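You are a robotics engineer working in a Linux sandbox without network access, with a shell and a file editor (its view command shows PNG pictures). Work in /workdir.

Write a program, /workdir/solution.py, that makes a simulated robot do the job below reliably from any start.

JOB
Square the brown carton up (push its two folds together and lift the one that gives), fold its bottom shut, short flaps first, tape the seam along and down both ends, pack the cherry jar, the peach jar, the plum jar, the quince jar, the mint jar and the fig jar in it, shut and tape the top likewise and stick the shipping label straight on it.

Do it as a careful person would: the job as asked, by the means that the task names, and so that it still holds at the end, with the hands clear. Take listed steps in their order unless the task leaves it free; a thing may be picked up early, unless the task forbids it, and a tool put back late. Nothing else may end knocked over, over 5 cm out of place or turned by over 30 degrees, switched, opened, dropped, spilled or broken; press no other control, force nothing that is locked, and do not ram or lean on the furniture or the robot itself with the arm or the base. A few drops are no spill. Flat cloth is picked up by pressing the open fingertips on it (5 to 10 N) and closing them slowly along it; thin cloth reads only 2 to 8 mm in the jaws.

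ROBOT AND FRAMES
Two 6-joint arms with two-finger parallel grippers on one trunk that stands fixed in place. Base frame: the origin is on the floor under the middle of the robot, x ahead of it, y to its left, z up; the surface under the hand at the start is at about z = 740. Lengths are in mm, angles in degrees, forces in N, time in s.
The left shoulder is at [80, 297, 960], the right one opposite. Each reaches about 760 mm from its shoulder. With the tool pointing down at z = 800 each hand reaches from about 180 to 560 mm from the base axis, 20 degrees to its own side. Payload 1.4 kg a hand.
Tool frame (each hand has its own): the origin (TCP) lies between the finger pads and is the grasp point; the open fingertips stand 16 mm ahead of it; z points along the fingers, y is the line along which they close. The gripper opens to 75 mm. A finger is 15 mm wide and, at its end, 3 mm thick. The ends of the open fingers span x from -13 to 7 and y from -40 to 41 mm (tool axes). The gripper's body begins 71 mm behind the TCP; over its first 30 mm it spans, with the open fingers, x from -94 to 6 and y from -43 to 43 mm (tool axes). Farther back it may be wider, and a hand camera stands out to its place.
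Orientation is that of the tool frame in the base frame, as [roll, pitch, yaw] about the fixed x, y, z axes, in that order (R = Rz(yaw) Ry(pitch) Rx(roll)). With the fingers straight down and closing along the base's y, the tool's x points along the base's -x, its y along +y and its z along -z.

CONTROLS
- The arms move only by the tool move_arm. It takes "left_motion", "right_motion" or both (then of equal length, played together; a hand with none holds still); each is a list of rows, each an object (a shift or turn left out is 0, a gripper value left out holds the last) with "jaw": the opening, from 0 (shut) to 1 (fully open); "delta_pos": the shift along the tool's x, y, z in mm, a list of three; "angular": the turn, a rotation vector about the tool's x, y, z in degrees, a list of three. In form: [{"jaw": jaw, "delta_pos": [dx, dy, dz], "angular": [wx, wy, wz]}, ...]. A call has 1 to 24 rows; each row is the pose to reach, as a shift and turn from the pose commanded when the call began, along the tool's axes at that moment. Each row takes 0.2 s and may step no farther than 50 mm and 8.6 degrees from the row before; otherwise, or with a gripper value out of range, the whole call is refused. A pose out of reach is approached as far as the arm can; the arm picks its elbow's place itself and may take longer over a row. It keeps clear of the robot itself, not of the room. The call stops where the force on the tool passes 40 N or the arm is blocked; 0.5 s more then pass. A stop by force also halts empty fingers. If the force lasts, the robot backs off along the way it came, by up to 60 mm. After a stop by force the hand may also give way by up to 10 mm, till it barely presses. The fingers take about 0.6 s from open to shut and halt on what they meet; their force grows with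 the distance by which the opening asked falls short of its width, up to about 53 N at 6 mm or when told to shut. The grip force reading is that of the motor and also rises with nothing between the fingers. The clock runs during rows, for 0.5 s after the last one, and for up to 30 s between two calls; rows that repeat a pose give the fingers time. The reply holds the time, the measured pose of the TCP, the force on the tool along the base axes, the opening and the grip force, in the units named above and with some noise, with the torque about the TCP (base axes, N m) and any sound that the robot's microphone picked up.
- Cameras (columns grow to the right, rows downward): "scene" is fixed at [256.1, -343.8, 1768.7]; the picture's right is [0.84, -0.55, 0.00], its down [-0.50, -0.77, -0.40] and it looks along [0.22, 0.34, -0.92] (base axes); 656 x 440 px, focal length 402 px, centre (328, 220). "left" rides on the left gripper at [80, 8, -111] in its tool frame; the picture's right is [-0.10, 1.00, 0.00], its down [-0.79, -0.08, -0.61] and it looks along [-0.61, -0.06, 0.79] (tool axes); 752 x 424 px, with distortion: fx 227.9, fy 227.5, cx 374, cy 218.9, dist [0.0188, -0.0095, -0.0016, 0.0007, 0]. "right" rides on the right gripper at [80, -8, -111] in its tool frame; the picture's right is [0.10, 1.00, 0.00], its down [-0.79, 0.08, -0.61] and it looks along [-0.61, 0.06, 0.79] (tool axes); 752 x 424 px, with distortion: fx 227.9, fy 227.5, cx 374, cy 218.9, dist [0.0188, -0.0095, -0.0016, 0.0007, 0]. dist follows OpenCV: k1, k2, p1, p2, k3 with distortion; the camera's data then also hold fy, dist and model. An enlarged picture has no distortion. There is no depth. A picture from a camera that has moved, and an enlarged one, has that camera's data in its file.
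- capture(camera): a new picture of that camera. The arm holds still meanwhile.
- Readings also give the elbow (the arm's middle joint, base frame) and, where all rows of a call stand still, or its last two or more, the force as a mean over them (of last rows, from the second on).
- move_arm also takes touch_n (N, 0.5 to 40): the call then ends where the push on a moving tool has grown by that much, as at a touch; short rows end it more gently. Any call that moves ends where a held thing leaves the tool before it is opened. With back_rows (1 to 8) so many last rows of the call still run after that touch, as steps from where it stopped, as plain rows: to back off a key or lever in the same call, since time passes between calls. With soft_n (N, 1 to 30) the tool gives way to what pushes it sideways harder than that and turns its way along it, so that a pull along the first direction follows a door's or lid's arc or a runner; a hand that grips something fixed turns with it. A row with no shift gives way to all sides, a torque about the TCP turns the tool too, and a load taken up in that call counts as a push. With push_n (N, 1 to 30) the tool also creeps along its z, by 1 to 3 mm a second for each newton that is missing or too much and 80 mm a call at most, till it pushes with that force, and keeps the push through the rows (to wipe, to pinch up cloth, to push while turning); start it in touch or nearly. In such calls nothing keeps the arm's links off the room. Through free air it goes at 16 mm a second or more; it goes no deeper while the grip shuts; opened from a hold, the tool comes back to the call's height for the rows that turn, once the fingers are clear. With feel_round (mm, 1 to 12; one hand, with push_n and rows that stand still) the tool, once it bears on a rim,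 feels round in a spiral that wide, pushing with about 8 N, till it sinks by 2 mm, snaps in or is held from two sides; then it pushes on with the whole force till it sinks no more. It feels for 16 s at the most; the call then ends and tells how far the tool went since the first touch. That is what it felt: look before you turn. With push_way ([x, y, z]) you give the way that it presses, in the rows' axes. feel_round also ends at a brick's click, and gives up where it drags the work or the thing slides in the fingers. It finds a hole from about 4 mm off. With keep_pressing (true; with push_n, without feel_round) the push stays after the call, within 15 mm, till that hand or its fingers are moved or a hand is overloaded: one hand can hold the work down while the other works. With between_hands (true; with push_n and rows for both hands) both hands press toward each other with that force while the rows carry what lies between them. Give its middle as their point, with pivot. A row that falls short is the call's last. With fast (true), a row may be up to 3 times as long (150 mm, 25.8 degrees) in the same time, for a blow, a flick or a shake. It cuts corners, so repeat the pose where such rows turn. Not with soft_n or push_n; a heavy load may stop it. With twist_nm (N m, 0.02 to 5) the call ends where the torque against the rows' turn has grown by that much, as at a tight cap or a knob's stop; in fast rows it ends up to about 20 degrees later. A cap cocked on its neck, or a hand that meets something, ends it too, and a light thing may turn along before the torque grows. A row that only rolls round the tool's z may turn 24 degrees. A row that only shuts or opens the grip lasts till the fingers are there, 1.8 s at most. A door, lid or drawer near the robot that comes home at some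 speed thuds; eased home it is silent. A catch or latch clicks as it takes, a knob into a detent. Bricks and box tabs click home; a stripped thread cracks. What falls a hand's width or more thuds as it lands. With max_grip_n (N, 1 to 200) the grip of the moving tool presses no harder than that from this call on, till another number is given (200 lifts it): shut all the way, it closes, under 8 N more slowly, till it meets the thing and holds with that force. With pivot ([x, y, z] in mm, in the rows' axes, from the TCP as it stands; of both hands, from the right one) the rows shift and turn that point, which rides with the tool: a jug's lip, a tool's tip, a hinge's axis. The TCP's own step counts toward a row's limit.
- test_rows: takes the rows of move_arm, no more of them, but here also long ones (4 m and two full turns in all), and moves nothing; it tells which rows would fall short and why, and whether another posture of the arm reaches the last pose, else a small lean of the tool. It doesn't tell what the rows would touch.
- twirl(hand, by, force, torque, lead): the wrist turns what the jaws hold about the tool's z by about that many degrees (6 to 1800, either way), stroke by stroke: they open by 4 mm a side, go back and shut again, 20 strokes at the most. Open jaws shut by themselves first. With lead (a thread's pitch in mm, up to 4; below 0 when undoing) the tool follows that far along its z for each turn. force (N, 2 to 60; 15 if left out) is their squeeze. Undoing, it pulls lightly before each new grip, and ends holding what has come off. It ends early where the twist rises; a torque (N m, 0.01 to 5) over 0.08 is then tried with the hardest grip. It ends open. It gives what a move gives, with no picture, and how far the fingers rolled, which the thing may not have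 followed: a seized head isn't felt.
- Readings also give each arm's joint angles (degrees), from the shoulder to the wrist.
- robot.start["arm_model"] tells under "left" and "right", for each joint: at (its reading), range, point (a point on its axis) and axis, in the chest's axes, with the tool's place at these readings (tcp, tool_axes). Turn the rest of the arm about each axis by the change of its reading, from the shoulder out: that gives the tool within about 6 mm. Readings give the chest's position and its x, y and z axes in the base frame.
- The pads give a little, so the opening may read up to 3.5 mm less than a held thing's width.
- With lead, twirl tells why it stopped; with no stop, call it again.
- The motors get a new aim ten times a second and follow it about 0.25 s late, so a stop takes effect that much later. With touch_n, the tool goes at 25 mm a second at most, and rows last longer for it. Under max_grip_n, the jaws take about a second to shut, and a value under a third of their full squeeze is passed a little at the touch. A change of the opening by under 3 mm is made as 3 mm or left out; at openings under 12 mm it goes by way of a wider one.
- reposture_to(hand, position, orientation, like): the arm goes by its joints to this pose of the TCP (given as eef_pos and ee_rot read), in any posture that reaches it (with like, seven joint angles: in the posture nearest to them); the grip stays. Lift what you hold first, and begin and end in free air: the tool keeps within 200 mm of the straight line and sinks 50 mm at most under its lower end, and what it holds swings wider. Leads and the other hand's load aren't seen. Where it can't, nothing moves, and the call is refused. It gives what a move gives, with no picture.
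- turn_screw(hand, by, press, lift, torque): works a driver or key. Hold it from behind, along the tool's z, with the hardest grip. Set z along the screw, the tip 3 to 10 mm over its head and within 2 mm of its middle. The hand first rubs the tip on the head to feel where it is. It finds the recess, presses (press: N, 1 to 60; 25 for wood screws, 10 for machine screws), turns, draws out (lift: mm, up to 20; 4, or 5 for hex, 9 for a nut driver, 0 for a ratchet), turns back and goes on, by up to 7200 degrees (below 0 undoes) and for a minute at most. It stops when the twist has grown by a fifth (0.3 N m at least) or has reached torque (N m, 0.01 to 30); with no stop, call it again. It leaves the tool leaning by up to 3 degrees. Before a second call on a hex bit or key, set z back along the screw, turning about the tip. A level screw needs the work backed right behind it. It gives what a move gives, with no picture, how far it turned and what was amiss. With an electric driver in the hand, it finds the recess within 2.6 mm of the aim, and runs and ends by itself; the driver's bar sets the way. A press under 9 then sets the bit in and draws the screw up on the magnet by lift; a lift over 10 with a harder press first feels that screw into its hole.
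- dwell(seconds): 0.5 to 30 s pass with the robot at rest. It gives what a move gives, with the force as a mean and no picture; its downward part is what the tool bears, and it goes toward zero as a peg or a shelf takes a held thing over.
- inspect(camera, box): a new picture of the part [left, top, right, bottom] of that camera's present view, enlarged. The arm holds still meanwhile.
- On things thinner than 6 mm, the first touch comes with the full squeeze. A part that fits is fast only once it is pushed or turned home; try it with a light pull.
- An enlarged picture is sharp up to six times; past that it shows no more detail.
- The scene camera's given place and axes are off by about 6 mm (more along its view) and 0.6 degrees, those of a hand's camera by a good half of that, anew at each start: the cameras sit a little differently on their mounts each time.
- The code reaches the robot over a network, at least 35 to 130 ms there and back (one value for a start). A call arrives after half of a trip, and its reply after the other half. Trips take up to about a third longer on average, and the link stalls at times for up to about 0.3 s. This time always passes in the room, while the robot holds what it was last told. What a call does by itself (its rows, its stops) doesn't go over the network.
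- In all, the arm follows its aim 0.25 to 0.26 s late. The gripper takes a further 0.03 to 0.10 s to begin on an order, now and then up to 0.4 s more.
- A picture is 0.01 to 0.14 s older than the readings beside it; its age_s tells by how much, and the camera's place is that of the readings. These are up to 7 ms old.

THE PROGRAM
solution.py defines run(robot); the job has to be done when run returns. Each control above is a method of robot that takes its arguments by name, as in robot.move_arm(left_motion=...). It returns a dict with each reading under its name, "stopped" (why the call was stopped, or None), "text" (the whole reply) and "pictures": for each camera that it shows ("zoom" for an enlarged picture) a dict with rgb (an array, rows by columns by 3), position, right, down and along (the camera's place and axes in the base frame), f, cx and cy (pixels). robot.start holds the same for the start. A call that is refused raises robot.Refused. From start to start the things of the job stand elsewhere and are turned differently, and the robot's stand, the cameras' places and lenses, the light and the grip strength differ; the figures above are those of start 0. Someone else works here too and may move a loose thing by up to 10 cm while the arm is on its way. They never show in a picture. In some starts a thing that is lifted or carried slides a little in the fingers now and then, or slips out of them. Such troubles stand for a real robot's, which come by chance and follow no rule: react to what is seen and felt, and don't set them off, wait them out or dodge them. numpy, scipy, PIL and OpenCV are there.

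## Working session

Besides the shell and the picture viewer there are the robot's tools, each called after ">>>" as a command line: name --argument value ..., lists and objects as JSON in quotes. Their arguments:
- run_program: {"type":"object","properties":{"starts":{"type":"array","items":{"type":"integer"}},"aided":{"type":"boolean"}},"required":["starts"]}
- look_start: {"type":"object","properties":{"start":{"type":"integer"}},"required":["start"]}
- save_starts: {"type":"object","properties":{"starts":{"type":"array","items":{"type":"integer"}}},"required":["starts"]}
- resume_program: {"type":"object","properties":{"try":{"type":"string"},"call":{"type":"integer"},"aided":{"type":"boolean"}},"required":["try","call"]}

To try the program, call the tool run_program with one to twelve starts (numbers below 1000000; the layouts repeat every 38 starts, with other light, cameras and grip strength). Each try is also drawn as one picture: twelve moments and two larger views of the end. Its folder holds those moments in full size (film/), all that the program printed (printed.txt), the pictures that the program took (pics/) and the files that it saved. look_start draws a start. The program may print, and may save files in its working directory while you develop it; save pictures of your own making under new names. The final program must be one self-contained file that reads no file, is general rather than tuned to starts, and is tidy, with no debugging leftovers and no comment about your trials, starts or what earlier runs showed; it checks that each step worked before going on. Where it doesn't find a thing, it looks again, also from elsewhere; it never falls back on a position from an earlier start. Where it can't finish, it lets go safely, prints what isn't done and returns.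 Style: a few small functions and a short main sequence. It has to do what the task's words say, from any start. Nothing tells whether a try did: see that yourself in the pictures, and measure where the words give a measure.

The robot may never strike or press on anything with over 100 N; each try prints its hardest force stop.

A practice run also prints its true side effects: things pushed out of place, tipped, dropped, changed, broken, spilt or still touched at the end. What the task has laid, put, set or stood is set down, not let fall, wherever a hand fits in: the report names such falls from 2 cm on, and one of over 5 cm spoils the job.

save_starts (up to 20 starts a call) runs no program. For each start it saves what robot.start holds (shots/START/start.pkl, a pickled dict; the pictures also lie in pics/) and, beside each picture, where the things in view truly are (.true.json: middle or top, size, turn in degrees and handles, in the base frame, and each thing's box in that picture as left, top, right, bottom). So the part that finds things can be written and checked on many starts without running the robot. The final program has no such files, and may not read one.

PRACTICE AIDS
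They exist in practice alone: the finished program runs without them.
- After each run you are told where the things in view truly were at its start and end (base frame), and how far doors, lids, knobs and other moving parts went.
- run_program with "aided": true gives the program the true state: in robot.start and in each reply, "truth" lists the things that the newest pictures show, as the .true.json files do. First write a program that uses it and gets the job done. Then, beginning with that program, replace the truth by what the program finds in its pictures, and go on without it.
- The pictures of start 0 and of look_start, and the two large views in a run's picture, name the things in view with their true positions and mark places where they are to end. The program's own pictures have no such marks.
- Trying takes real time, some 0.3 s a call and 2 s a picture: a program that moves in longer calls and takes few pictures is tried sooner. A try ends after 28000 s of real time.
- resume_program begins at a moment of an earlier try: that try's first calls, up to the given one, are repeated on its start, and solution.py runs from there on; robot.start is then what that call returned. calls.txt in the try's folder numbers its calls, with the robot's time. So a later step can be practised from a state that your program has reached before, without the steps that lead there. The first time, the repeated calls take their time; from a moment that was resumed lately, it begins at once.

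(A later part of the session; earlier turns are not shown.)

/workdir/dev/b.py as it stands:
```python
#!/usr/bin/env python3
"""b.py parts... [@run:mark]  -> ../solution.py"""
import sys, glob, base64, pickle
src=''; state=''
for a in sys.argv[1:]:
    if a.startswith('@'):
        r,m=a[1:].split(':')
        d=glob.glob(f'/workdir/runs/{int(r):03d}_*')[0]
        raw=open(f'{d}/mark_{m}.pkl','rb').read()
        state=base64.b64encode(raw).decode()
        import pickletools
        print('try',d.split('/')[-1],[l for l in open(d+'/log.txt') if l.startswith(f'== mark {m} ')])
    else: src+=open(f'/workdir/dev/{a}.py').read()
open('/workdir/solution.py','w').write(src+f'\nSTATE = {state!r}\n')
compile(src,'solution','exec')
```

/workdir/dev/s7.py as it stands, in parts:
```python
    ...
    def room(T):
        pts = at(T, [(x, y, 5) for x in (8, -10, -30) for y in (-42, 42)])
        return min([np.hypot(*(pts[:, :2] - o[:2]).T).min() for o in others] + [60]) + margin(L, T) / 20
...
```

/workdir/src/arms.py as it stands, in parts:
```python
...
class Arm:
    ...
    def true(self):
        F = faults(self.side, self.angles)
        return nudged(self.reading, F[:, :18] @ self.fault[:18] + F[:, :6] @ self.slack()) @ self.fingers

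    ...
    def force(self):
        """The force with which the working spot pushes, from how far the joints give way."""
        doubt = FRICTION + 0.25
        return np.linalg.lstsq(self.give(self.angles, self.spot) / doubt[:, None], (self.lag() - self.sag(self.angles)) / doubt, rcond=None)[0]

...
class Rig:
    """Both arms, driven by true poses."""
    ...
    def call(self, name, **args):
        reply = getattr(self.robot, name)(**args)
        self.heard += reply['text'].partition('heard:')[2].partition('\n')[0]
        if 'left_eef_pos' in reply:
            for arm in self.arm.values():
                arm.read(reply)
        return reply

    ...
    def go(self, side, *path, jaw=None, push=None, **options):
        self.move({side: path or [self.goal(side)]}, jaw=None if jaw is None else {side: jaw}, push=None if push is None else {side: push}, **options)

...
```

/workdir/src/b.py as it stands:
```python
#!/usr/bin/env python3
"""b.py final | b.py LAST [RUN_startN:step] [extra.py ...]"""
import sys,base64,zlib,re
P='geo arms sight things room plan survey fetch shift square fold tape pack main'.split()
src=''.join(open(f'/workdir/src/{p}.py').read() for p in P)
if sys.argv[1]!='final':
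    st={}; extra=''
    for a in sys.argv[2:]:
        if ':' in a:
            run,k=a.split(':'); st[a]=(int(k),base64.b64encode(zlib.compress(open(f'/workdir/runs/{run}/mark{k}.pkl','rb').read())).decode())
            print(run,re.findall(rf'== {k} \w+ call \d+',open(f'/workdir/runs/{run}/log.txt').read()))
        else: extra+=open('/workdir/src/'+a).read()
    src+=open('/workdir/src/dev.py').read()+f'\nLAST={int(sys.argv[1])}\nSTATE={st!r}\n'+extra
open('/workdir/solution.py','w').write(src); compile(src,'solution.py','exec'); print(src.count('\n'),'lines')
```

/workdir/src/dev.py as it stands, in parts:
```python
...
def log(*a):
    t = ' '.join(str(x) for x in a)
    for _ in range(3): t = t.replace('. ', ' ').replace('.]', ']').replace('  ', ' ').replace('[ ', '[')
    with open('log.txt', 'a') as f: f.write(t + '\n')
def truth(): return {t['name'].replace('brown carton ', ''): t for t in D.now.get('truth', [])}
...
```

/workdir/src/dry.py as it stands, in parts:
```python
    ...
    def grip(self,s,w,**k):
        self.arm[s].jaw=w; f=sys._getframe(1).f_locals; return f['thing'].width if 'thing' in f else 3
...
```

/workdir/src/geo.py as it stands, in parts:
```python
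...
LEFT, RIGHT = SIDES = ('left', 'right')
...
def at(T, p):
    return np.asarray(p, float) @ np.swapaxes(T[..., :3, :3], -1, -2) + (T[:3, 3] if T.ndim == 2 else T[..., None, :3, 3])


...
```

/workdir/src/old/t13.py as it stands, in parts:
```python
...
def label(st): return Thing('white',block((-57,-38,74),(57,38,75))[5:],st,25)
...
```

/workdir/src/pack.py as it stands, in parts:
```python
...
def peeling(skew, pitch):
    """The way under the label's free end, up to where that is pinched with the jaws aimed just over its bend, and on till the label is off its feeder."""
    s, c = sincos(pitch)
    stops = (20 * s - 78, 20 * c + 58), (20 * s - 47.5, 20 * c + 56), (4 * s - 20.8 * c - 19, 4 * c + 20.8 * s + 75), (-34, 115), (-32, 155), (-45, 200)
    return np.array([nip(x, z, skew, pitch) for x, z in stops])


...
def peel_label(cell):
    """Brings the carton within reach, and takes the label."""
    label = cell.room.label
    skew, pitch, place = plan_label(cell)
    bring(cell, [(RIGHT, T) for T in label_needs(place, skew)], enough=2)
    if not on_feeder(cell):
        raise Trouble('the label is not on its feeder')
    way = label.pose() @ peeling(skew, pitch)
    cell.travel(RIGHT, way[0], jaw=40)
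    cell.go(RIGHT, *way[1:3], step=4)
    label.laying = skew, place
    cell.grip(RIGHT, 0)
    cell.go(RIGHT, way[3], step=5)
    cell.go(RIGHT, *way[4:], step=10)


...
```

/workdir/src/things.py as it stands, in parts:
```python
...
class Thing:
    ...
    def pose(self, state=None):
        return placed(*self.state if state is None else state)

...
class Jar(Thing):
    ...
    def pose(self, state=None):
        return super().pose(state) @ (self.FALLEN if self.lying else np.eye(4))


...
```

View /workdir/pics/a.png

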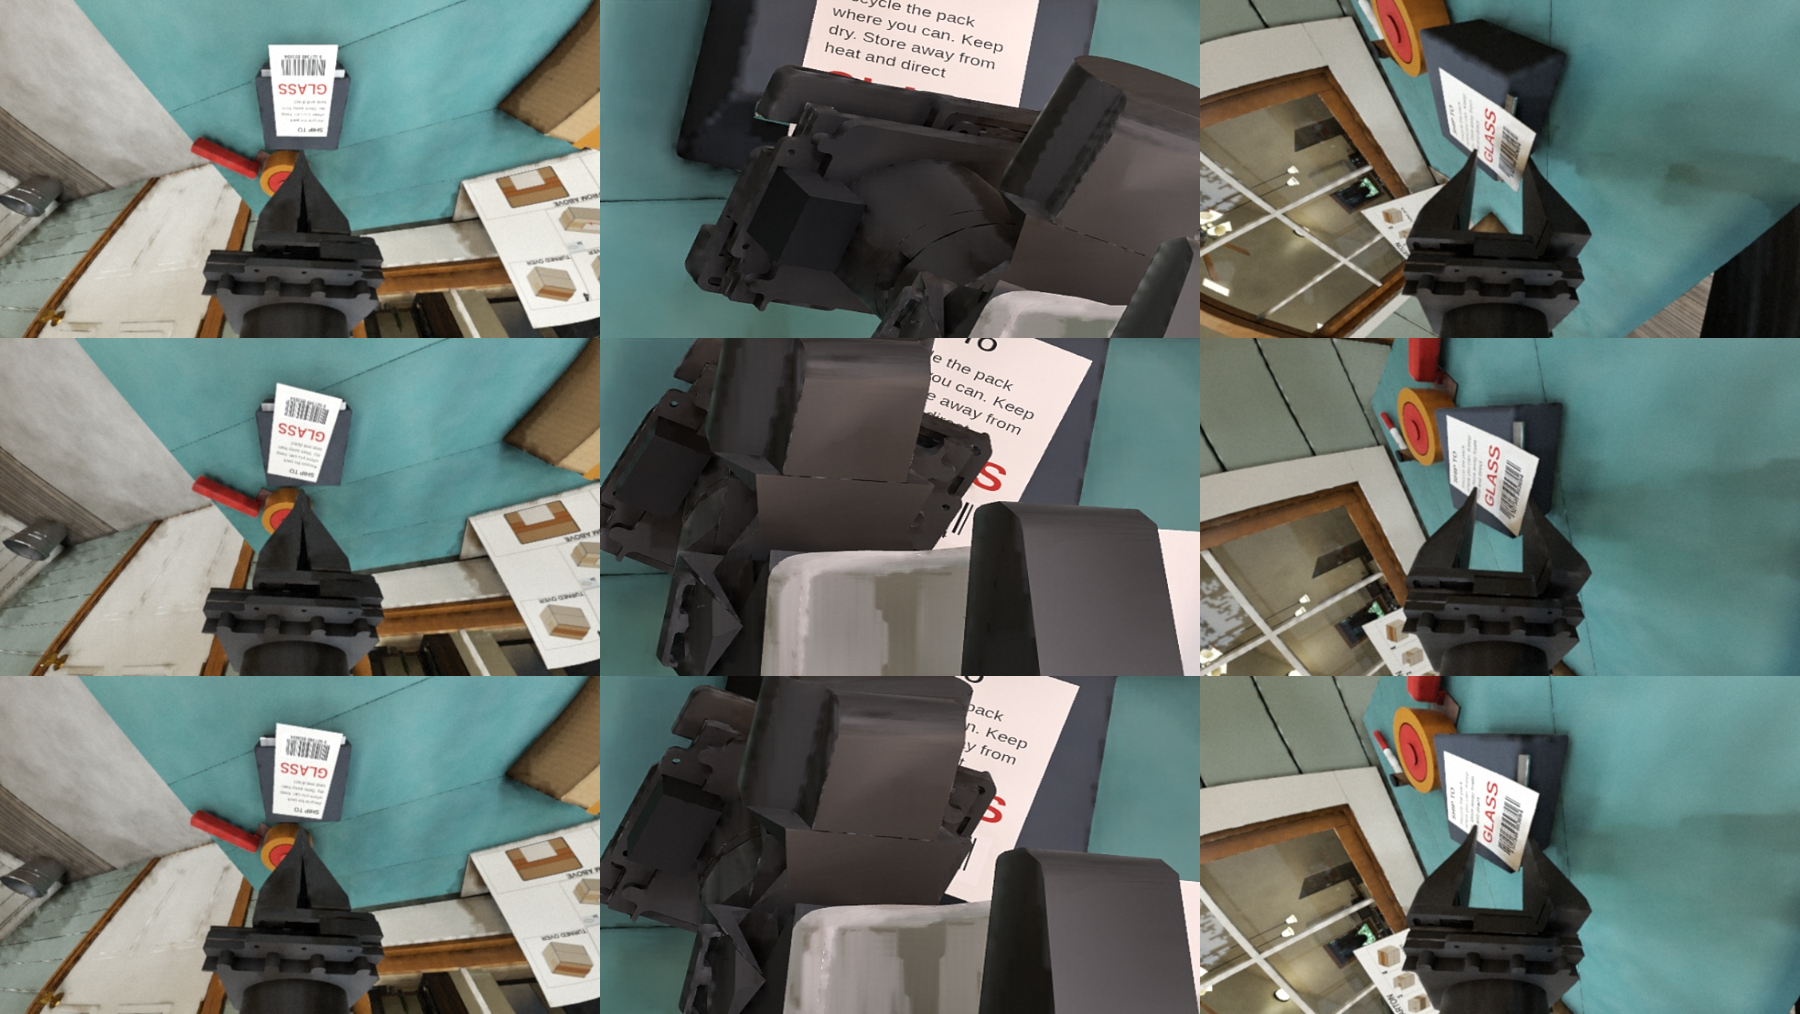

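```bash
cd /workdir/src; cat > y4.py <<'E'
TRIES=1
_g = Rig.grip
def _gg(self, side, width, **k):
    if traceback.extract_stack()[-2].name == 'peel_label':
        L = self.room.label.pose(); a = self.arm[side]; ims=[]
        for w in (40, 32, 25, 18, 12, 6, 0):
            self.go(side, jaw=w, hold=1)
            p = self.call('inspect', camera='right', box=[270, 90, 490, 270])['pictures']['zoom']['rgb'][:, :, ::-1]; ims.append(cv2.resize(p, (440, 360)))
            t = truth().get('shipping label')
            log(w, 'tip', at(inv(L) @ a.true(), a.spot).round(1), a.width, a.force().round(), D.now['right_force'], t and (t['centre'], t['foot_top_z'], t['yaw']))
            cv2.imwrite('pin.jpg', np.vstack([np.hstack((ims + [ims[0] * 0] * 8)[i:i + 4]) for i in (0, 4)]))
    return _g(self, side, width, **k)
Rig.grip = _gg
E
./b.py 12 112_start50:12 w.py y4.py
```

```text
112_start50 ['== 12 stick_label call 717']
2355 lines
```

>>> resume_program --try "112_start50" --call 717 --aided true

```text
start 50: the program ran to its end; ended at 1608 s after 44 calls; force stops 0; side effects: none; picture: runs/116_start50/film.png
truly, at the start (base frame, mm): cherry jar middle [492.0, 340.0, 770.0], turned 35.0 degrees; brown carton inside top [359.0, 161.0, 818.0], turned -117.0 degrees; peach jar middle [247.0, 313.0, 770.0], turned 61.0 degrees; plum jar middle [250.0, 207.0, 770.0], turned -72.0 degrees; quince jar middle [406.0, 483.0, 770.0], turned 177.0 degrees; mint jar middle [540.0, 485.0, 770.0], turned -125.0 degrees; fig jar middle [352.0, 370.0, 770.0], turned 63.0 degrees; shipping label middle [389.0, -437.0, 815.0], turned -109.0 degrees; brown carton back bottom flap middle [252.0, 47.0, 751.0], turned to 0.0 degrees (shut 90.0, open 0.0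); brown carton back wall middle [327.0, 9.0, 751.0], turned to 178.0 degrees (shut 90.0, open 0.0); brown carton back top flap middle [401.0, -29.0, 751.0], turned to 0.0 degrees (shut 90.0, open 0.0); brown carton front bottom flap middle [320.0, 181.0, 742.0], turned to 0.0 degrees (shut 90.0, open 0.0); brown carton left bottom flap middle [339.0, 210.0, 748.0], turned to 0.0 degrees (shut 90.0, open 0.0); brown carton left wall middle [410.0, 174.0, 748.0], turned to 2.0 degrees (shut 90.0, open 0.0); brown carton front top flap middle [469.0, 105.0, 742.0], turned to 0.0 degrees (shut 90.0, open 0.0); brown carton left top flap middle [482.0, 138.0, 748.0], turned to 0.0 degrees (shut 90.0, open 0.0)
truly, at the end (base frame, mm): brown carton middle [522.0, 63.0, 787.0], turned -34.0 degrees; shipping label middle [466.0, -34.0, 835.0], turned -126.0 degrees; brown carton left top flap middle [422.0, 39.0, 829.0], turned to 89.9 degrees (shut 90.0, open 0.0); brown carton left wall middle [389.0, 59.0, 787.0], turned to 87.4 degrees (shut 90.0, open 0.0); brown carton back top flap middle [464.0, -37.0, 833.0], turned to 90.1 degrees (shut 90.0, open 0.0); brown carton back wall middle [442.0, -69.0, 787.0], turned to 92.6 degrees (shut 90.0, open 0.0); brown carton front top flap middle [501.0, 31.0, 833.0], turned to 90.2 degrees (shut 90.0, open 0.0); label feeder middle [413.0, -445.0, 777.0], turned -109.0 degrees; brown carton right top flap middle [543.0, -45.0, 829.0], turned to 89.9 degrees (shut 90.0, open 0.0); brown carton right wall middle [575.0, -65.0, 787.0], turned to 87.4 degrees (shut 90.0, open 0.0)
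truly, parts that move: brown carton back bottom flap turns from 90 (shut) to 0 (open) degrees: 0 at the start, 0 to 90 on the way, 90 at the end; brown carton back wall turns from 90 (shut) to 0 (open) degrees: 178 at the start, 92.6 to 178 on the way, 92.6 at the end; brown carton back top flap turns from 90 (shut) to 0 (open) degrees: 0 at the start, 0 to 90.1 on the way, 90.1 at the end; brown carton front bottom flap turns from 90 (shut) to 0 (open) degrees: 0 at the start, 0 to 0 on the way, 0 at the end; brown carton left bottom flap turns from 90 (shut) to 0 (open) degrees: 0 at the start, 0 to 0 on the way, 0 at the end; brown carton left wall turns from 90 (shut) to 0 (open) degrees: 2 at the start, 2 to 87.4 on the way, 87.4 at the end; brown carton front top flap turns from 90 (shut) to 0 (open) degrees: 0 at the start, 0 to 90.3 on the way, 90.2 at the end; brown carton left top flap turns from 90 (shut) to 0 (open) degrees: 0 at the start, 0 to 90 on the way, 89.9 at the end
```

```bash
cat /workdir/runs/116_start50/log.txt | cut -c1-260; python3 -c "
import cv2; cv2.imwrite('/workdir/pics/a.png', cv2.imread('/workdir/runs/116_start50/pin.jpg'))"
```

```text
== 12 stick_label call 717 t 0
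 at [475 -5 -34] ease 17
40 tip [-34.4 -2 94.7] 40.0 [-3 0 1] [1.4, 0.0, -5.1] ([389.0, -437.0, 817.0], [815.0, 819.0], -109.0)
32 tip [-36.1 -0.8 92.5] 32.1 [-4 0 3] [-2.1, 0.9, -2.1] ([389.0, -437.0, 818.0], [815.0, 821.0], -109.0)
25 tip [-39.5 -0.4 89.4] 25.1 [-1 -0 2] [0.9, -1.6, -5.3] ([389.0, -437.0, 818.0], [815.0, 822.0], -109.0)
18 tip [-42.5 0.4 86.5] 18.2 [-0 -1 1] [0.1, -1.9, -4.5] ([389.0, -437.0, 819.0], [815.0, 823.0], -109.0)
12 tip [-44.6 -0.8 84.8] 12.3 [-1 -0 3] [-2.8, 1.4, 0.0] ([389.0, -437.0, 819.0], [815.0, 823.0], -109.0)
6 tip [-33.8 -2.1 95.8] 6.1 [-1 -0 0] [-1.3, 0.8, 0.0] ([395.0, -441.0, 826.0], [815.0, 837.0], -111.0)
0 tip [-29.2 -1.4 100.8] 0.3 [-2 0 0] [-2.2, -1.3, 5.8] ([397.0, -442.0, 829.0], [815.0, 842.0], -110.0)
 label skew 1.8 1.0 (array([6., -28., 46]), {'size': [76.0, 114.0, 0.0], 'yaw': -126.0, 'tilt': 0, 'foot_top_z': [835.0, 835.0]}) -34.0
 [761] s12 est [477 -8 -34 93 90 90 90 90] sup [1.0, 0.88, 1.0] true [482 -3 787] az -33 up 1.00 btf:90 bw:93 ftf:90 ltf:90 lw:87 rtf:90 rw:87
== 13 end call 761 t 1607 mem 134628 cpu 5
```

View /workdir/pics/a.png

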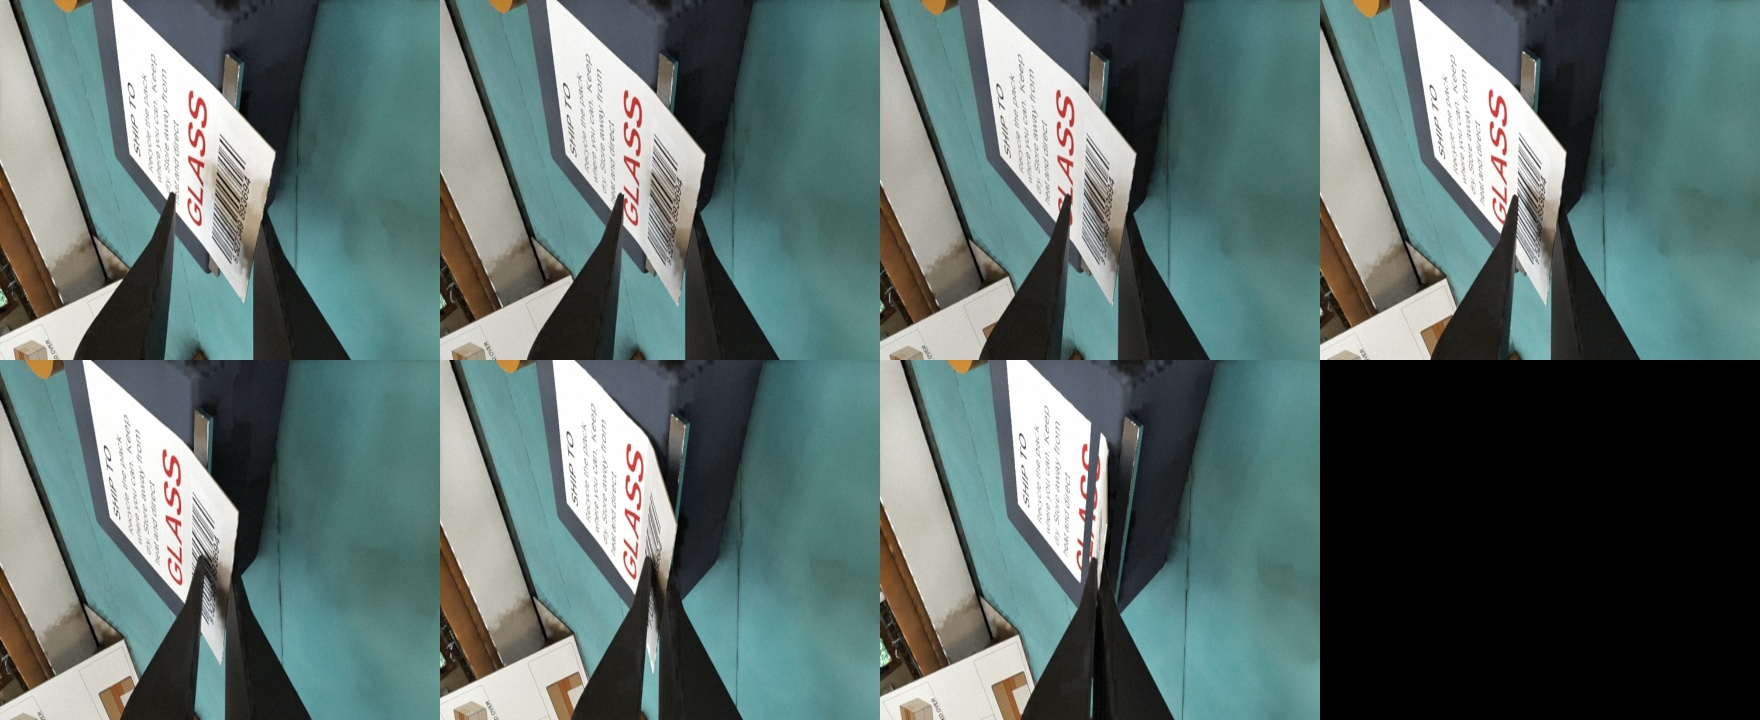

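```bash
cd /workdir/src; ./e <<'E'
sub('pack.py','''up to where that is pinched with the jaws aimed just over its bend, and on''','''up to where that is pinched, and on''')
sub('pack.py','''(4 * s - 20.8 * c - 19, 4 * c + 20.8 * s + 75),''','''(-19 - 20.8 * c, 75 + 20.8 * s),''')
sub('pack.py','''    """Brings the carton within reach, and takes the label."""''','''    """Brings the carton within reach, and takes the label. The jaws shut little by little, as they prise it off."""''')
sub('pack.py','''    cell.grip(RIGHT, 0)
    cell.go(RIGHT, way[3], step=5)''','''    for width in (28, 18, 12, 6):
        cell.go(RIGHT, jaw=width, hold=1)
    cell.grip(RIGHT, 0)
    cell.go(RIGHT, way[3], step=5)''')
E
./b.py 12 112_start50:12 w.py
```

```text
112_start50 ['== 12 stick_label call 717']
2344 lines
```

>>> resume_program --try "112_start50" --call 717 --aided true

```text
start 50: the program ran to its end; ended at 1617 s after 46 calls; force stops 0; side effects: none; picture: runs/117_start50/film.png
truly, at the start (base frame, mm): cherry jar middle [492.0, 340.0, 770.0], turned 35.0 degrees; brown carton inside top [359.0, 161.0, 818.0], turned -117.0 degrees; peach jar middle [247.0, 313.0, 770.0], turned 61.0 degrees; plum jar middle [250.0, 207.0, 770.0], turned -72.0 degrees; quince jar middle [406.0, 483.0, 770.0], turned 177.0 degrees; mint jar middle [540.0, 485.0, 770.0], turned -125.0 degrees; fig jar middle [352.0, 370.0, 770.0], turned 63.0 degrees; shipping label middle [389.0, -437.0, 815.0], turned -109.0 degrees; brown carton back bottom flap middle [252.0, 47.0, 751.0], turned to 0.0 degrees (shut 90.0, open 0.0); brown carton back wall middle [327.0, 9.0, 751.0], turned to 178.0 degrees (shut 90.0, open 0.0); brown carton back top flap middle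 [401.0, -29.0, 751.0], turned to 0.0 degrees (shut 90.0, open 0.0); brown carton front bottom flap middle [320.0, 181.0, 742.0], turned to 0.0 degrees (shut 90.0, open 0.0); brown carton left bottom flap middle [339.0, 210.0, 748.0], turned to 0.0 degrees (shut 90.0, open 0.0); brown carton left wall middle [410.0, 174.0, 748.0], turned to 2.0 degrees (shut 90.0, open 0.0); brown carton front top flap middle [469.0, 105.0, 742.0], turned to 0.0 degrees (shut 90.0, open 0.0); brown carton left top flap middle [482.0, 138.0, 748.0], turned to 0.0 degrees (shut 90.0, open 0.0)
truly, at the end (base frame, mm): brown carton middle [523.0, 63.0, 787.0], turned -34.0 degrees; shipping label middle [477.0, -34.0, 835.0], turned -123.0 degrees; brown carton left top flap middle [422.0, 39.0, 829.0], turned to 89.9 degrees (shut 90.0, open 0.0); brown carton left wall middle [390.0, 59.0, 787.0], turned to 87.4 degrees (shut 90.0, open 0.0); brown carton back top flap middle [464.0, -37.0, 833.0], turned to 90.1 degrees (shut 90.0, open 0.0); brown carton back wall middle [443.0, -69.0, 787.0], turned to 92.6 degrees (shut 90.0, open 0.0); brown carton front top flap middle [502.0, 31.0, 833.0], turned to 90.2 degrees (shut 90.0, open 0.0); label feeder middle [413.0, -445.0, 777.0], turned -109.0 degrees; brown carton right top flap middle [543.0, -45.0, 829.0], turned to 89.9 degrees (shut 90.0, open 0.0); brown carton right wall middle [576.0, -65.0, 787.0], turned to 87.4 degrees (shut 90.0, open 0.0)
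truly, parts that move: brown carton back bottom flap turns from 90 (shut) to 0 (open) degrees: 0 at the start, 0 to 90 on the way, 90 at the end; brown carton back wall turns from 90 (shut) to 0 (open) degrees: 178 at the start, 92.6 to 178 on the way, 92.6 at the end; brown carton back top flap turns from 90 (shut) to 0 (open) degrees: 0 at the start, 0 to 90.1 on the way, 90.1 at the end; brown carton front bottom flap turns from 90 (shut) to 0 (open) degrees: 0 at the start, 0 to 0 on the way, 0 at the end; brown carton left bottom flap turns from 90 (shut) to 0 (open) degrees: 0 at the start, 0 to 0 on the way, 0 at the end; brown carton left wall turns from 90 (shut) to 0 (open) degrees: 2 at the start, 2 to 87.4 on the way, 87.4 at the end; brown carton front top flap turns from 90 (shut) to 0 (open) degrees: 0 at the start, 0 to 90.3 on the way, 90.2 at the end; brown carton left top flap turns from 90 (shut) to 0 (open) degrees: 0 at the start, 0 to 90 on the way, 89.9 at the end
```

```bash
cat /workdir/runs/117_start50/log.txt | cut -c1-260
```

```text
== 12 stick_label call 717 t 0
 at [475 -5 -34] ease 17
 [725] STOP stopped in row 2 (right hand): the held thing left the tool; the commanded pose is no []
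TROUBLE 1 stopped in row 2 (right hand): the held thing left check:340 < peel_label:2081 < stick_label:2112
 [727] | l [277 232 1066] off [-0 -0 -0] P[0 0 -0] w0.0 | r [345 -428 834] off [-0 -0 -0] P[0 -0 -0] w5.1
 [728] tr1 est [475 -5 -34 93 90 90 90 90] sup [1.0] true [483 -3 787] az -33 up 1.00 bbf:90 btf:90 bw:93 ftf:90 ltf:90 lw:87 rtf:90 rw:87
 truth {'label': [394.0, -440.0, 825.0], 'feeder': [413.0, -445.0, 777.0], 'gun': [534.0, -558.0, 769.0]}
 label skew 0.8 1.0 (array([17., -23., 46]), {'size': [76.0, 114.0, 0.0], 'yaw': -123.0, 'tilt': 0, 'foot_top_z': [835.0, 835.0]}) -34.0
 [763] s12 est [476 -6 -34 94 90 90 90 90] sup [0.0, 0.91, 1.0] true [483 -3 787] az -33 up 1.00 btf:90 bw:93 ftf:90 ltf:90 lw:87 rtf:90 rw:87
== 13 end call 763 t 1616 mem 140584 cpu 6
```

```bash
cd /workdir/src; ./e <<'E'
sub('pack.py','''The jaws shut little by little, as they prise it off."""''','''The jaws prise it loose little by little; its jump as it comes free may read as a slip."""''')
sub('pack.py','''    for width in (28, 18, 12, 6):
        cell.go(RIGHT, jaw=width, hold=1)
    cell.grip(RIGHT, 0)
''','''    for width in (28, 18, 12, 6, 0):
        with suppress(Trouble):
            cell.grip(RIGHT, width)
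''')
E
./b.py 12 112_start50:12 w.py
```

```text
112_start50 ['== 12 stick_label call 717']
2344 lines
```

>>> resume_program --try "112_start50" --call 717 --aided true

```text
start 50: the program ran to its end; ended at 1609 s after 37 calls; force stops 0; side effects: none; picture: runs/118_start50/film.png
truly, at the start (base frame, mm): cherry jar middle [492.0, 340.0, 770.0], turned 35.0 degrees; brown carton inside top [359.0, 161.0, 818.0], turned -117.0 degrees; peach jar middle [247.0, 313.0, 770.0], turned 61.0 degrees; plum jar middle [250.0, 207.0, 770.0], turned -72.0 degrees; quince jar middle [406.0, 483.0, 770.0], turned 177.0 degrees; mint jar middle [540.0, 485.0, 770.0], turned -125.0 degrees; fig jar middle [352.0, 370.0, 770.0], turned 63.0 degrees; shipping label middle [389.0, -437.0, 815.0], turned -109.0 degrees; brown carton back bottom flap middle [252.0, 47.0, 751.0], turned to 0.0 degrees (shut 90.0, open 0.0); brown carton back wall middle [327.0, 9.0, 751.0], turned to 178.0 degrees (shut 90.0, open 0.0); brown carton back top flap middle [401.0, -29.0, 751.0], turned to 0.0 degrees (shut 90.0, open 0.0); brown carton front bottom flap middle [320.0, 181.0, 742.0], turned to 0.0 degrees (shut 90.0, open 0.0); brown carton left bottom flap middle [339.0, 210.0, 748.0], turned to 0.0 degrees (shut 90.0, open 0.0); brown carton left wall middle [410.0, 174.0, 748.0], turned to 2.0 degrees (shut 90.0, open 0.0); brown carton front top flap middle [469.0, 105.0, 742.0], turned to 0.0 degrees (shut 90.0, open 0.0); brown carton left top flap middle [482.0, 138.0, 748.0], turned to 0.0 degrees (shut 90.0, open 0.0)
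truly, at the end (base frame, mm): brown carton middle [523.0, 63.0, 787.0], turned -34.0 degrees; shipping label middle [468.0, -35.0, 835.0], turned -125.0 degrees; brown carton left top flap middle [422.0, 39.0, 829.0], turned to 89.9 degrees (shut 90.0, open 0.0); brown carton left wall middle [390.0, 59.0, 787.0], turned to 87.4 degrees (shut 90.0, open 0.0); brown carton back top flap middle [464.0, -37.0, 833.0], turned to 90.1 degrees (shut 90.0, open 0.0); brown carton back wall middle [443.0, -69.0, 787.0], turned to 92.6 degrees (shut 90.0, open 0.0); brown carton front top flap middle [501.0, 31.0, 833.0], turned to 90.2 degrees (shut 90.0, open 0.0); label feeder middle [413.0, -445.0, 777.0], turned -109.0 degrees; brown carton right top flap middle [543.0, -45.0, 829.0], turned to 89.9 degrees (shut 90.0, open 0.0); brown carton right wall middle [576.0, -65.0, 787.0], turned to 87.4 degrees (shut 90.0, open 0.0)
truly, parts that move: brown carton back bottom flap turns from 90 (shut) to 0 (open) degrees: 0 at the start, 0 to 90 on the way, 90 at the end; brown carton back wall turns from 90 (shut) to 0 (open) degrees: 178 at the start, 92.6 to 178 on the way, 92.6 at the end; brown carton back top flap turns from 90 (shut) to 0 (open) degrees: 0 at the start, 0 to 90.1 on the way, 90.1 at the end; brown carton front bottom flap turns from 90 (shut) to 0 (open) degrees: 0 at the start, 0 to 0 on the way, 0 at the end; brown carton left bottom flap turns from 90 (shut) to 0 (open) degrees: 0 at the start, 0 to 0 on the way, 0 at the end; brown carton left wall turns from 90 (shut) to 0 (open) degrees: 2 at the start, 2 to 87.4 on the way, 87.4 at the end; brown carton front top flap turns from 90 (shut) to 0 (open) degrees: 0 at the start, 0 to 90.3 on the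 way, 90.2 at the end; brown carton left top flap turns from 90 (shut) to 0 (open) degrees: 0 at the start, 0 to 90 on the way, 89.9 at the end
```

```bash
cat /workdir/runs/118_start50/log.txt | cut -c1-260; cd /workdir/src; cat fetch.py
```

```text
== 12 stick_label call 717 t 0
 at [475 -5 -34] ease 17
 [724] STOP stopped in row 2 (right hand): the held thing left the tool; the commanded pose is no []
 label skew 1.3 1.0 (array([11., -30., 46]), {'size': [76.0, 114.0, 0.0], 'yaw': -125.0, 'tilt': 0, 'foot_top_z': [835.0, 835.0]}) -34.0
 [754] s12 est [476 -4 -34 94 90 90 90 90] sup [1.0, 0.88, 1.0] true [483 -3 787] az -33 up 1.00 btf:90 bw:93 ftf:90 ltf:90 lw:87 rtf:90 rw:87
== 13 end call 754 t 1607 mem 132444 cpu 7


# ---------------------------------------------------------------- picking up and putting down

def locate(cell, side, thing):
    """Finds a thing anew from where the hand is, else from elsewhere."""
    for distance in (None, 330, 420):
        view = cell.look(side, vec(*thing.state[:2], TABLE + 40), distance) if distance else cell.view(side)
        if cell.room.renew([view], thing):
            return
    raise Trouble(f'the {thing.name} was not found')


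def seek_jar(cell, side, jar):
    """Finds a jar that may have been moved or knocked over."""
    views = cell.look_round(side, jar.state, 290)
    spot, score = cell.room.likeliest_lid(views, jar.state[:2] + spread((200, 200), (3, 3)), [jar])
    if score > 0.45:
        jar.state, jar.lying = vec(*spot, 0), False
    elif cell.room.find_fallen(views, jar, 200, 90):
        jar.state, jar.moves = max(jar.state, jar.state + 180 * Z, key=lambda state: lid_end(views, state)), 0
    else:
        raise Trouble('a jar was not found')


def seek_gun(cell, side, gun):
    """Finds the gun, which may have fallen and rolled off."""
    with suppress(Trouble):
        return locate(cell, side, gun)
    found = spotted_gun([cell.look(side, vec(x, y, TABLE + 40), 400) for x, y in ((280, -560), (520, -560), (520, -200), (280, -200))])
    if not found:
        raise Trouble('the tape gun was not found')
    gun.state = found.state


def take(cell, side, thing, choose):
    """Picks a thing up with the grip that choose gives for its present place. Returns the tool's pose in the thing's frame."""
    arm = cell.arm[side]
    arm.missed = thing
    for _ in range(4):
        T = choose()
        cell.travel(side, raised(T, 70), jaw=thing.opening)
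        grip = inv(thing.pose()) @ T
        locate(cell, side, thing)
        if norm(gap(cell.goal(side), raised(thing.pose() @ grip, 70))[:3]) < 12:
            T = thing.pose() @ grip
            cell.go(side, raised(T, 40), T, step=14, hold=1)
            grip = grip @ nudged(np.eye(4), gap(np.eye(4), inv(T) @ arm.true()) * (1, 0, 1, 0, 1, 0))
            if abs(cell.grip(side, 0) - thing.width) > 6:
                raise Trouble(f'the {thing.name} is not in the fingers')
            cell.load(side, thing, grip)
            arm.missed = None
            cell.go(side, raised(T, 12), step=8)
            return grip
    raise Trouble(f'the {thing.name} does not keep still')


def check_gun(cell):
    """Finds out how the gun has shifted in the fingers. Returns whether it could be seen."""
    arm, view = cell.arm[RIGHT], cell.view(RIGHT)
    gun, states = HeldGun(arm.true(), arm.grip), spread((20, 0, 0, 36), (2, 1, 1, 2))
    borne, shown = contrast([view], gun, np.array([gun.pose(state) for state in states]) @ inv(gun.pose()), (2, 4))
    gun.state = states[(borne / (shown + 20)).argmax()]
    change, _, support = refine(view, gun, np.diag(np.r_[5, 3, 2, 6, np.zeros(48)] ** 2), reaches=(14, 10, 6, 4, 3, 2, 2))
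    cell.fit = gun.state + change[:4], support
    if support > 0.4:
        cell.room.lifted.remove(arm.thing)
        cell.load(RIGHT, arm.thing, inv(gun.pose(gun.state + change[:4])) @ gun.tool)
    return support > 0.4


def put(cell, side, place):
    """Sets what the hand holds down at this x, y and yaw."""
    arm = cell.arm[side]
    cell.travel(side, raised(arm.thing.pose(place) @ arm.grip, 70))
    if arm.thing is cell.room.gun and arm.grip[0, 0] > 0:
        check_gun(cell)
    T = arm.thing.pose(place) @ arm.grip
    if isinstance(arm.thing, Jar) and cell.touch_down(side, T, (62, 56, 50)) > 56:
        cell.room.kept.append(solid((0, 0, 0), (0, 0, LID), 0, placed(*place)))
        raise Trouble('something stands where the jar is to go')
    cell.go(side, raised(T, 12), step=10)
    cell.go(side, raised(T, -1), step=5, hold=1)
    cell.release(side, place, arm.thing.opening)
    cell.go(side, raised(T, 70), step=18)


def follow_jars(cell, side):
    """Looks whether the jars on the table are still where they are thought to be."""
    jars = [jar for jar in cell.room.jars if jar not in cell.room.lifted]
    if jars:
        views = cell.look_round(side, np.mean([jar.state for jar in jars], 0), 380)
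        for jar in jars:
            cell.room.renew(views, jar, True)


def jar_grips(side, spot, leans):
    azimuth = bearing(spot[:2] - SHOULDER[side][:2])
    ways = [(lean, yaw) for lean in leans for yaw in (range(-105, 106, 15) if lean <= 0 else (-25, 0, 25))]
    return [pose((*spot[:2], TABLE + 55 - abs(lean) / 8), rot(Z, azimuth + yaw) @ rot(Y, -lean) @ DOWN) for lean, yaw in ways], np.array(ways)


# Grips across a lying jar; with the first three it can be stood up.
ACROSS = np.array([pose((-3, 0, 44), rot(Z, 180 * (lean < 0)) @ rot(Y, -lean) @ DOWN) for lean in (55, -45, 45, 90, -90, 70, -70, 110, -110, 130, -130)])


def jar_grip(cell, side, jar, leans=(0, 15, 30, 40, 50, 57, 64, -15, -30)):
    """The best grip on a jar, upright if that can be, and its ease."""
    grips, ways = jar_grips(side, jar.state, leans)
    grips, costs = (jar.pose() @ ACROSS, 6 * (np.arange(len(ACROSS)) > 2)) if jar.lying else (grips, np.abs(ways) @ (0.1, 0.01))
    best, ease = cell.easiest(side, [[T, raised(T, 70)] for T in grips], [jar], 68, costs, 9)
    return grips[best], ease


def astray(spots, spare=0):
    """How far jars at these spots are from the store left of the work, where the left hand can take them from above."""
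    reach = norm(spots[..., :2] - SHOULDER[LEFT][:2], axis=-1)
    return np.maximum(315 + 2 * spare - spots[..., 1], 0) / 3 + np.maximum(reach + spare - 445, 0)


def store_jar(cell, side):
    """Stands the jar in this hand in the store, or as far toward it as the hand can. One that this grip cannot stand up is laid where the next grip can."""
    jar, grip = cell.arm[side].thing, cell.arm[side].grip
    jar.lying &= grip[2, 2] > -0.48
    L = inv(placed(0, 0, 0)) @ jar.pose((0, 0, 0))
    needs = [(side, raised(L @ T, h)) for T in [grip] + [ACROSS[int(grip[1, 1] < 0)]] * int(jar.lying) for h in (0, 70)]
    spots = grid(np.arange(240, 640, 15), np.arange(-100, 600 if side == LEFT else 140, 15), range(-90, 91, 15))
    spots[:, 2] -= bearing(grip[:3, 1]) - 90
    spots[:, 2] += bearing((spots - SHOULDER[side]).T)
    costs = astray(spots, 15) / 8 - np.minimum(spots[:, 1], 540) / 150 - spots[:, 0] / 300
    place, ease = cell.best_place(spots, TABLE, needs, at(L, np.vstack([disc(0, 0, 30, 27), np.outer((5, 30, 56), Z)])), [jar], disc(0, 0, 0, 25), costs, 68, 9)
    put(cell, side, place if ease > 2 or margin(side, jar.pose() @ grip) < 0 else jar.state)
    jar.moves += 1


def move_jar(cell, jars):
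    """Stores the handiest of these jars."""
    eases = {(side, jar): min(jar_grip(cell, side, jar)[1], 7) - 5 * (side == RIGHT) - 3 * jar.moves + astray(jar.state) / 500 for side in SIDES for jar in jars}
    side, jar = max(eases, key=eases.get)
    cell.rest(OTHER[side])
    take(cell, side, jar, lambda: jar_grip(cell, side, jar)[0])
    store_jar(cell, side)


def clear_jars(cell):
    """Stores the jars that lie, stand in the way of the work or stand too far off to be packed."""
    while strays := [jar for jar in cell.room.jars if jar.moves < 3 and (jar.lying or astray(jar.state) > 0 or jar_grip(cell, LEFT, jar, (0,))[1] < 1)]:
        move_jar(cell, strays)


# The gun is moved with the hand's camera toward its butt, but can only be worked with the camera toward its roller.
CARRY_GRIPS = [pose((-120 + 0.9 * lean, -27, 23), rot(Y, -lean) @ DOWN) for lean in (30, 20, 10, 0)]
WORK_GRIP, *SPARE_GRIPS = [pose((x, -27, 25), rot(Y, -lean) @ DOWN @ rot(Z, 180)) for x, lean in ((-75.5, 21), (-75, 0), (-80, -20), (-95, -38))]


def gun_grip(cell, grips, *places):
    """The one of these grips that best suits where the gun lies and these other places, and its ease."""
    options = [[raised(G @ grip, h) for G in (cell.room.gun.pose(), *places) for h in (0, 70)] for grip in grips]
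    best, ease = cell.easiest(RIGHT, options, [cell.room.gun], 55, np.arange(len(grips)) / 2, 8)
    return options[best][0], ease


def take_gun(cell, grips, *places):
    return take(cell, RIGHT, cell.room.gun, lambda: gun_grip(cell, grips, *places)[0])


def shove_gun(cell):
    """Pushes the gun off from the robot by its roll."""
    gun = cell.room.gun
    way = [gun.pose() @ held((x, 4, z), rot(Z, 90) @ DOWN) for x, z in ((-68, 90), (-68, 25), (-5, 25), (-25, 25), (-25, 90))]
    cell.travel(RIGHT, way[0], jaw=0)
    cell.go(RIGHT, *way[1:], step=10)
    gun.state[:2] = at(gun.pose(), 45 * X)[:2]
    locate(cell, RIGHT, gun)


def gun_park(cell, grips):
    """A place for the gun off to the right that suits these grips and the working grip."""
    gun, spots = cell.room.gun, grid(np.arange(200, 620, 15), np.arange(-660, -150, 15), range(-180, 180, 10))
    costs = np.maximum(at(frames(spots), gun.outline())[..., 1].max(1) + 400, 0) / 15
    needs = [(RIGHT, raised(grip, h)) for grip in grips + [WORK_GRIP] for h in (0, 70)]
    return cell.best_place(spots, TABLE, needs, gun.outline(), [gun], disc(0, 0, 0, 60), costs, 55, 12)[0]


def park_gun(cell):
    """Lays the gun out of the way, turned so that it can be taken for work."""
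    room, grips = cell.room, CARRY_GRIPS
    if gun_grip(cell, [WORK_GRIP] + SPARE_GRIPS)[1] > max(gun_grip(cell, grips)[1], 0):
        grips = [WORK_GRIP] + SPARE_GRIPS
    elif margin(RIGHT, room.gun.pose() @ grips[-1]) < 0 and room.gun.state[0] < 420:
        shove_gun(cell)
    grip = take_gun(cell, grips)
    room.gun_park = gun_park(cell, [grip, way_home(cell)[1]])
    put(cell, RIGHT, room.gun_park)
    cell.rest(RIGHT)


def keep_parked(cell):
    """Parks the gun anew if a fall has left it elsewhere."""
    off = cell.room.gun.state - cell.room.gun_park
    if norm(off[:2]) > 50 or abs(wrapped(off[2])) > 20 or gun_grip(cell, [WORK_GRIP])[1] < 0:
        park_gun(cell)


def way_home(cell):
    """Where the gun was, or as near there as the hand gets, and a grip that suits that place."""
    places = cell.room.gun_home.state + np.outer((0, 12, 24, 32), X)
    spares = margin(RIGHT, frames(places)[:, None] @ np.array(CARRY_GRIPS))
    best = np.minimum(spares.max(1), 2).argmax()
    return places[best], CARRY_GRIPS[np.minimum(spares[best], 8).argmax()]


def return_gun(cell):
    place = way_home(cell)[0]
    if gun_grip(cell, CARRY_GRIPS, placed(*place))[1] < -3:
        keep_parked(cell)
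    take_gun(cell, CARRY_GRIPS, placed(*place))
    put(cell, RIGHT, place)
    cell.rest()
```

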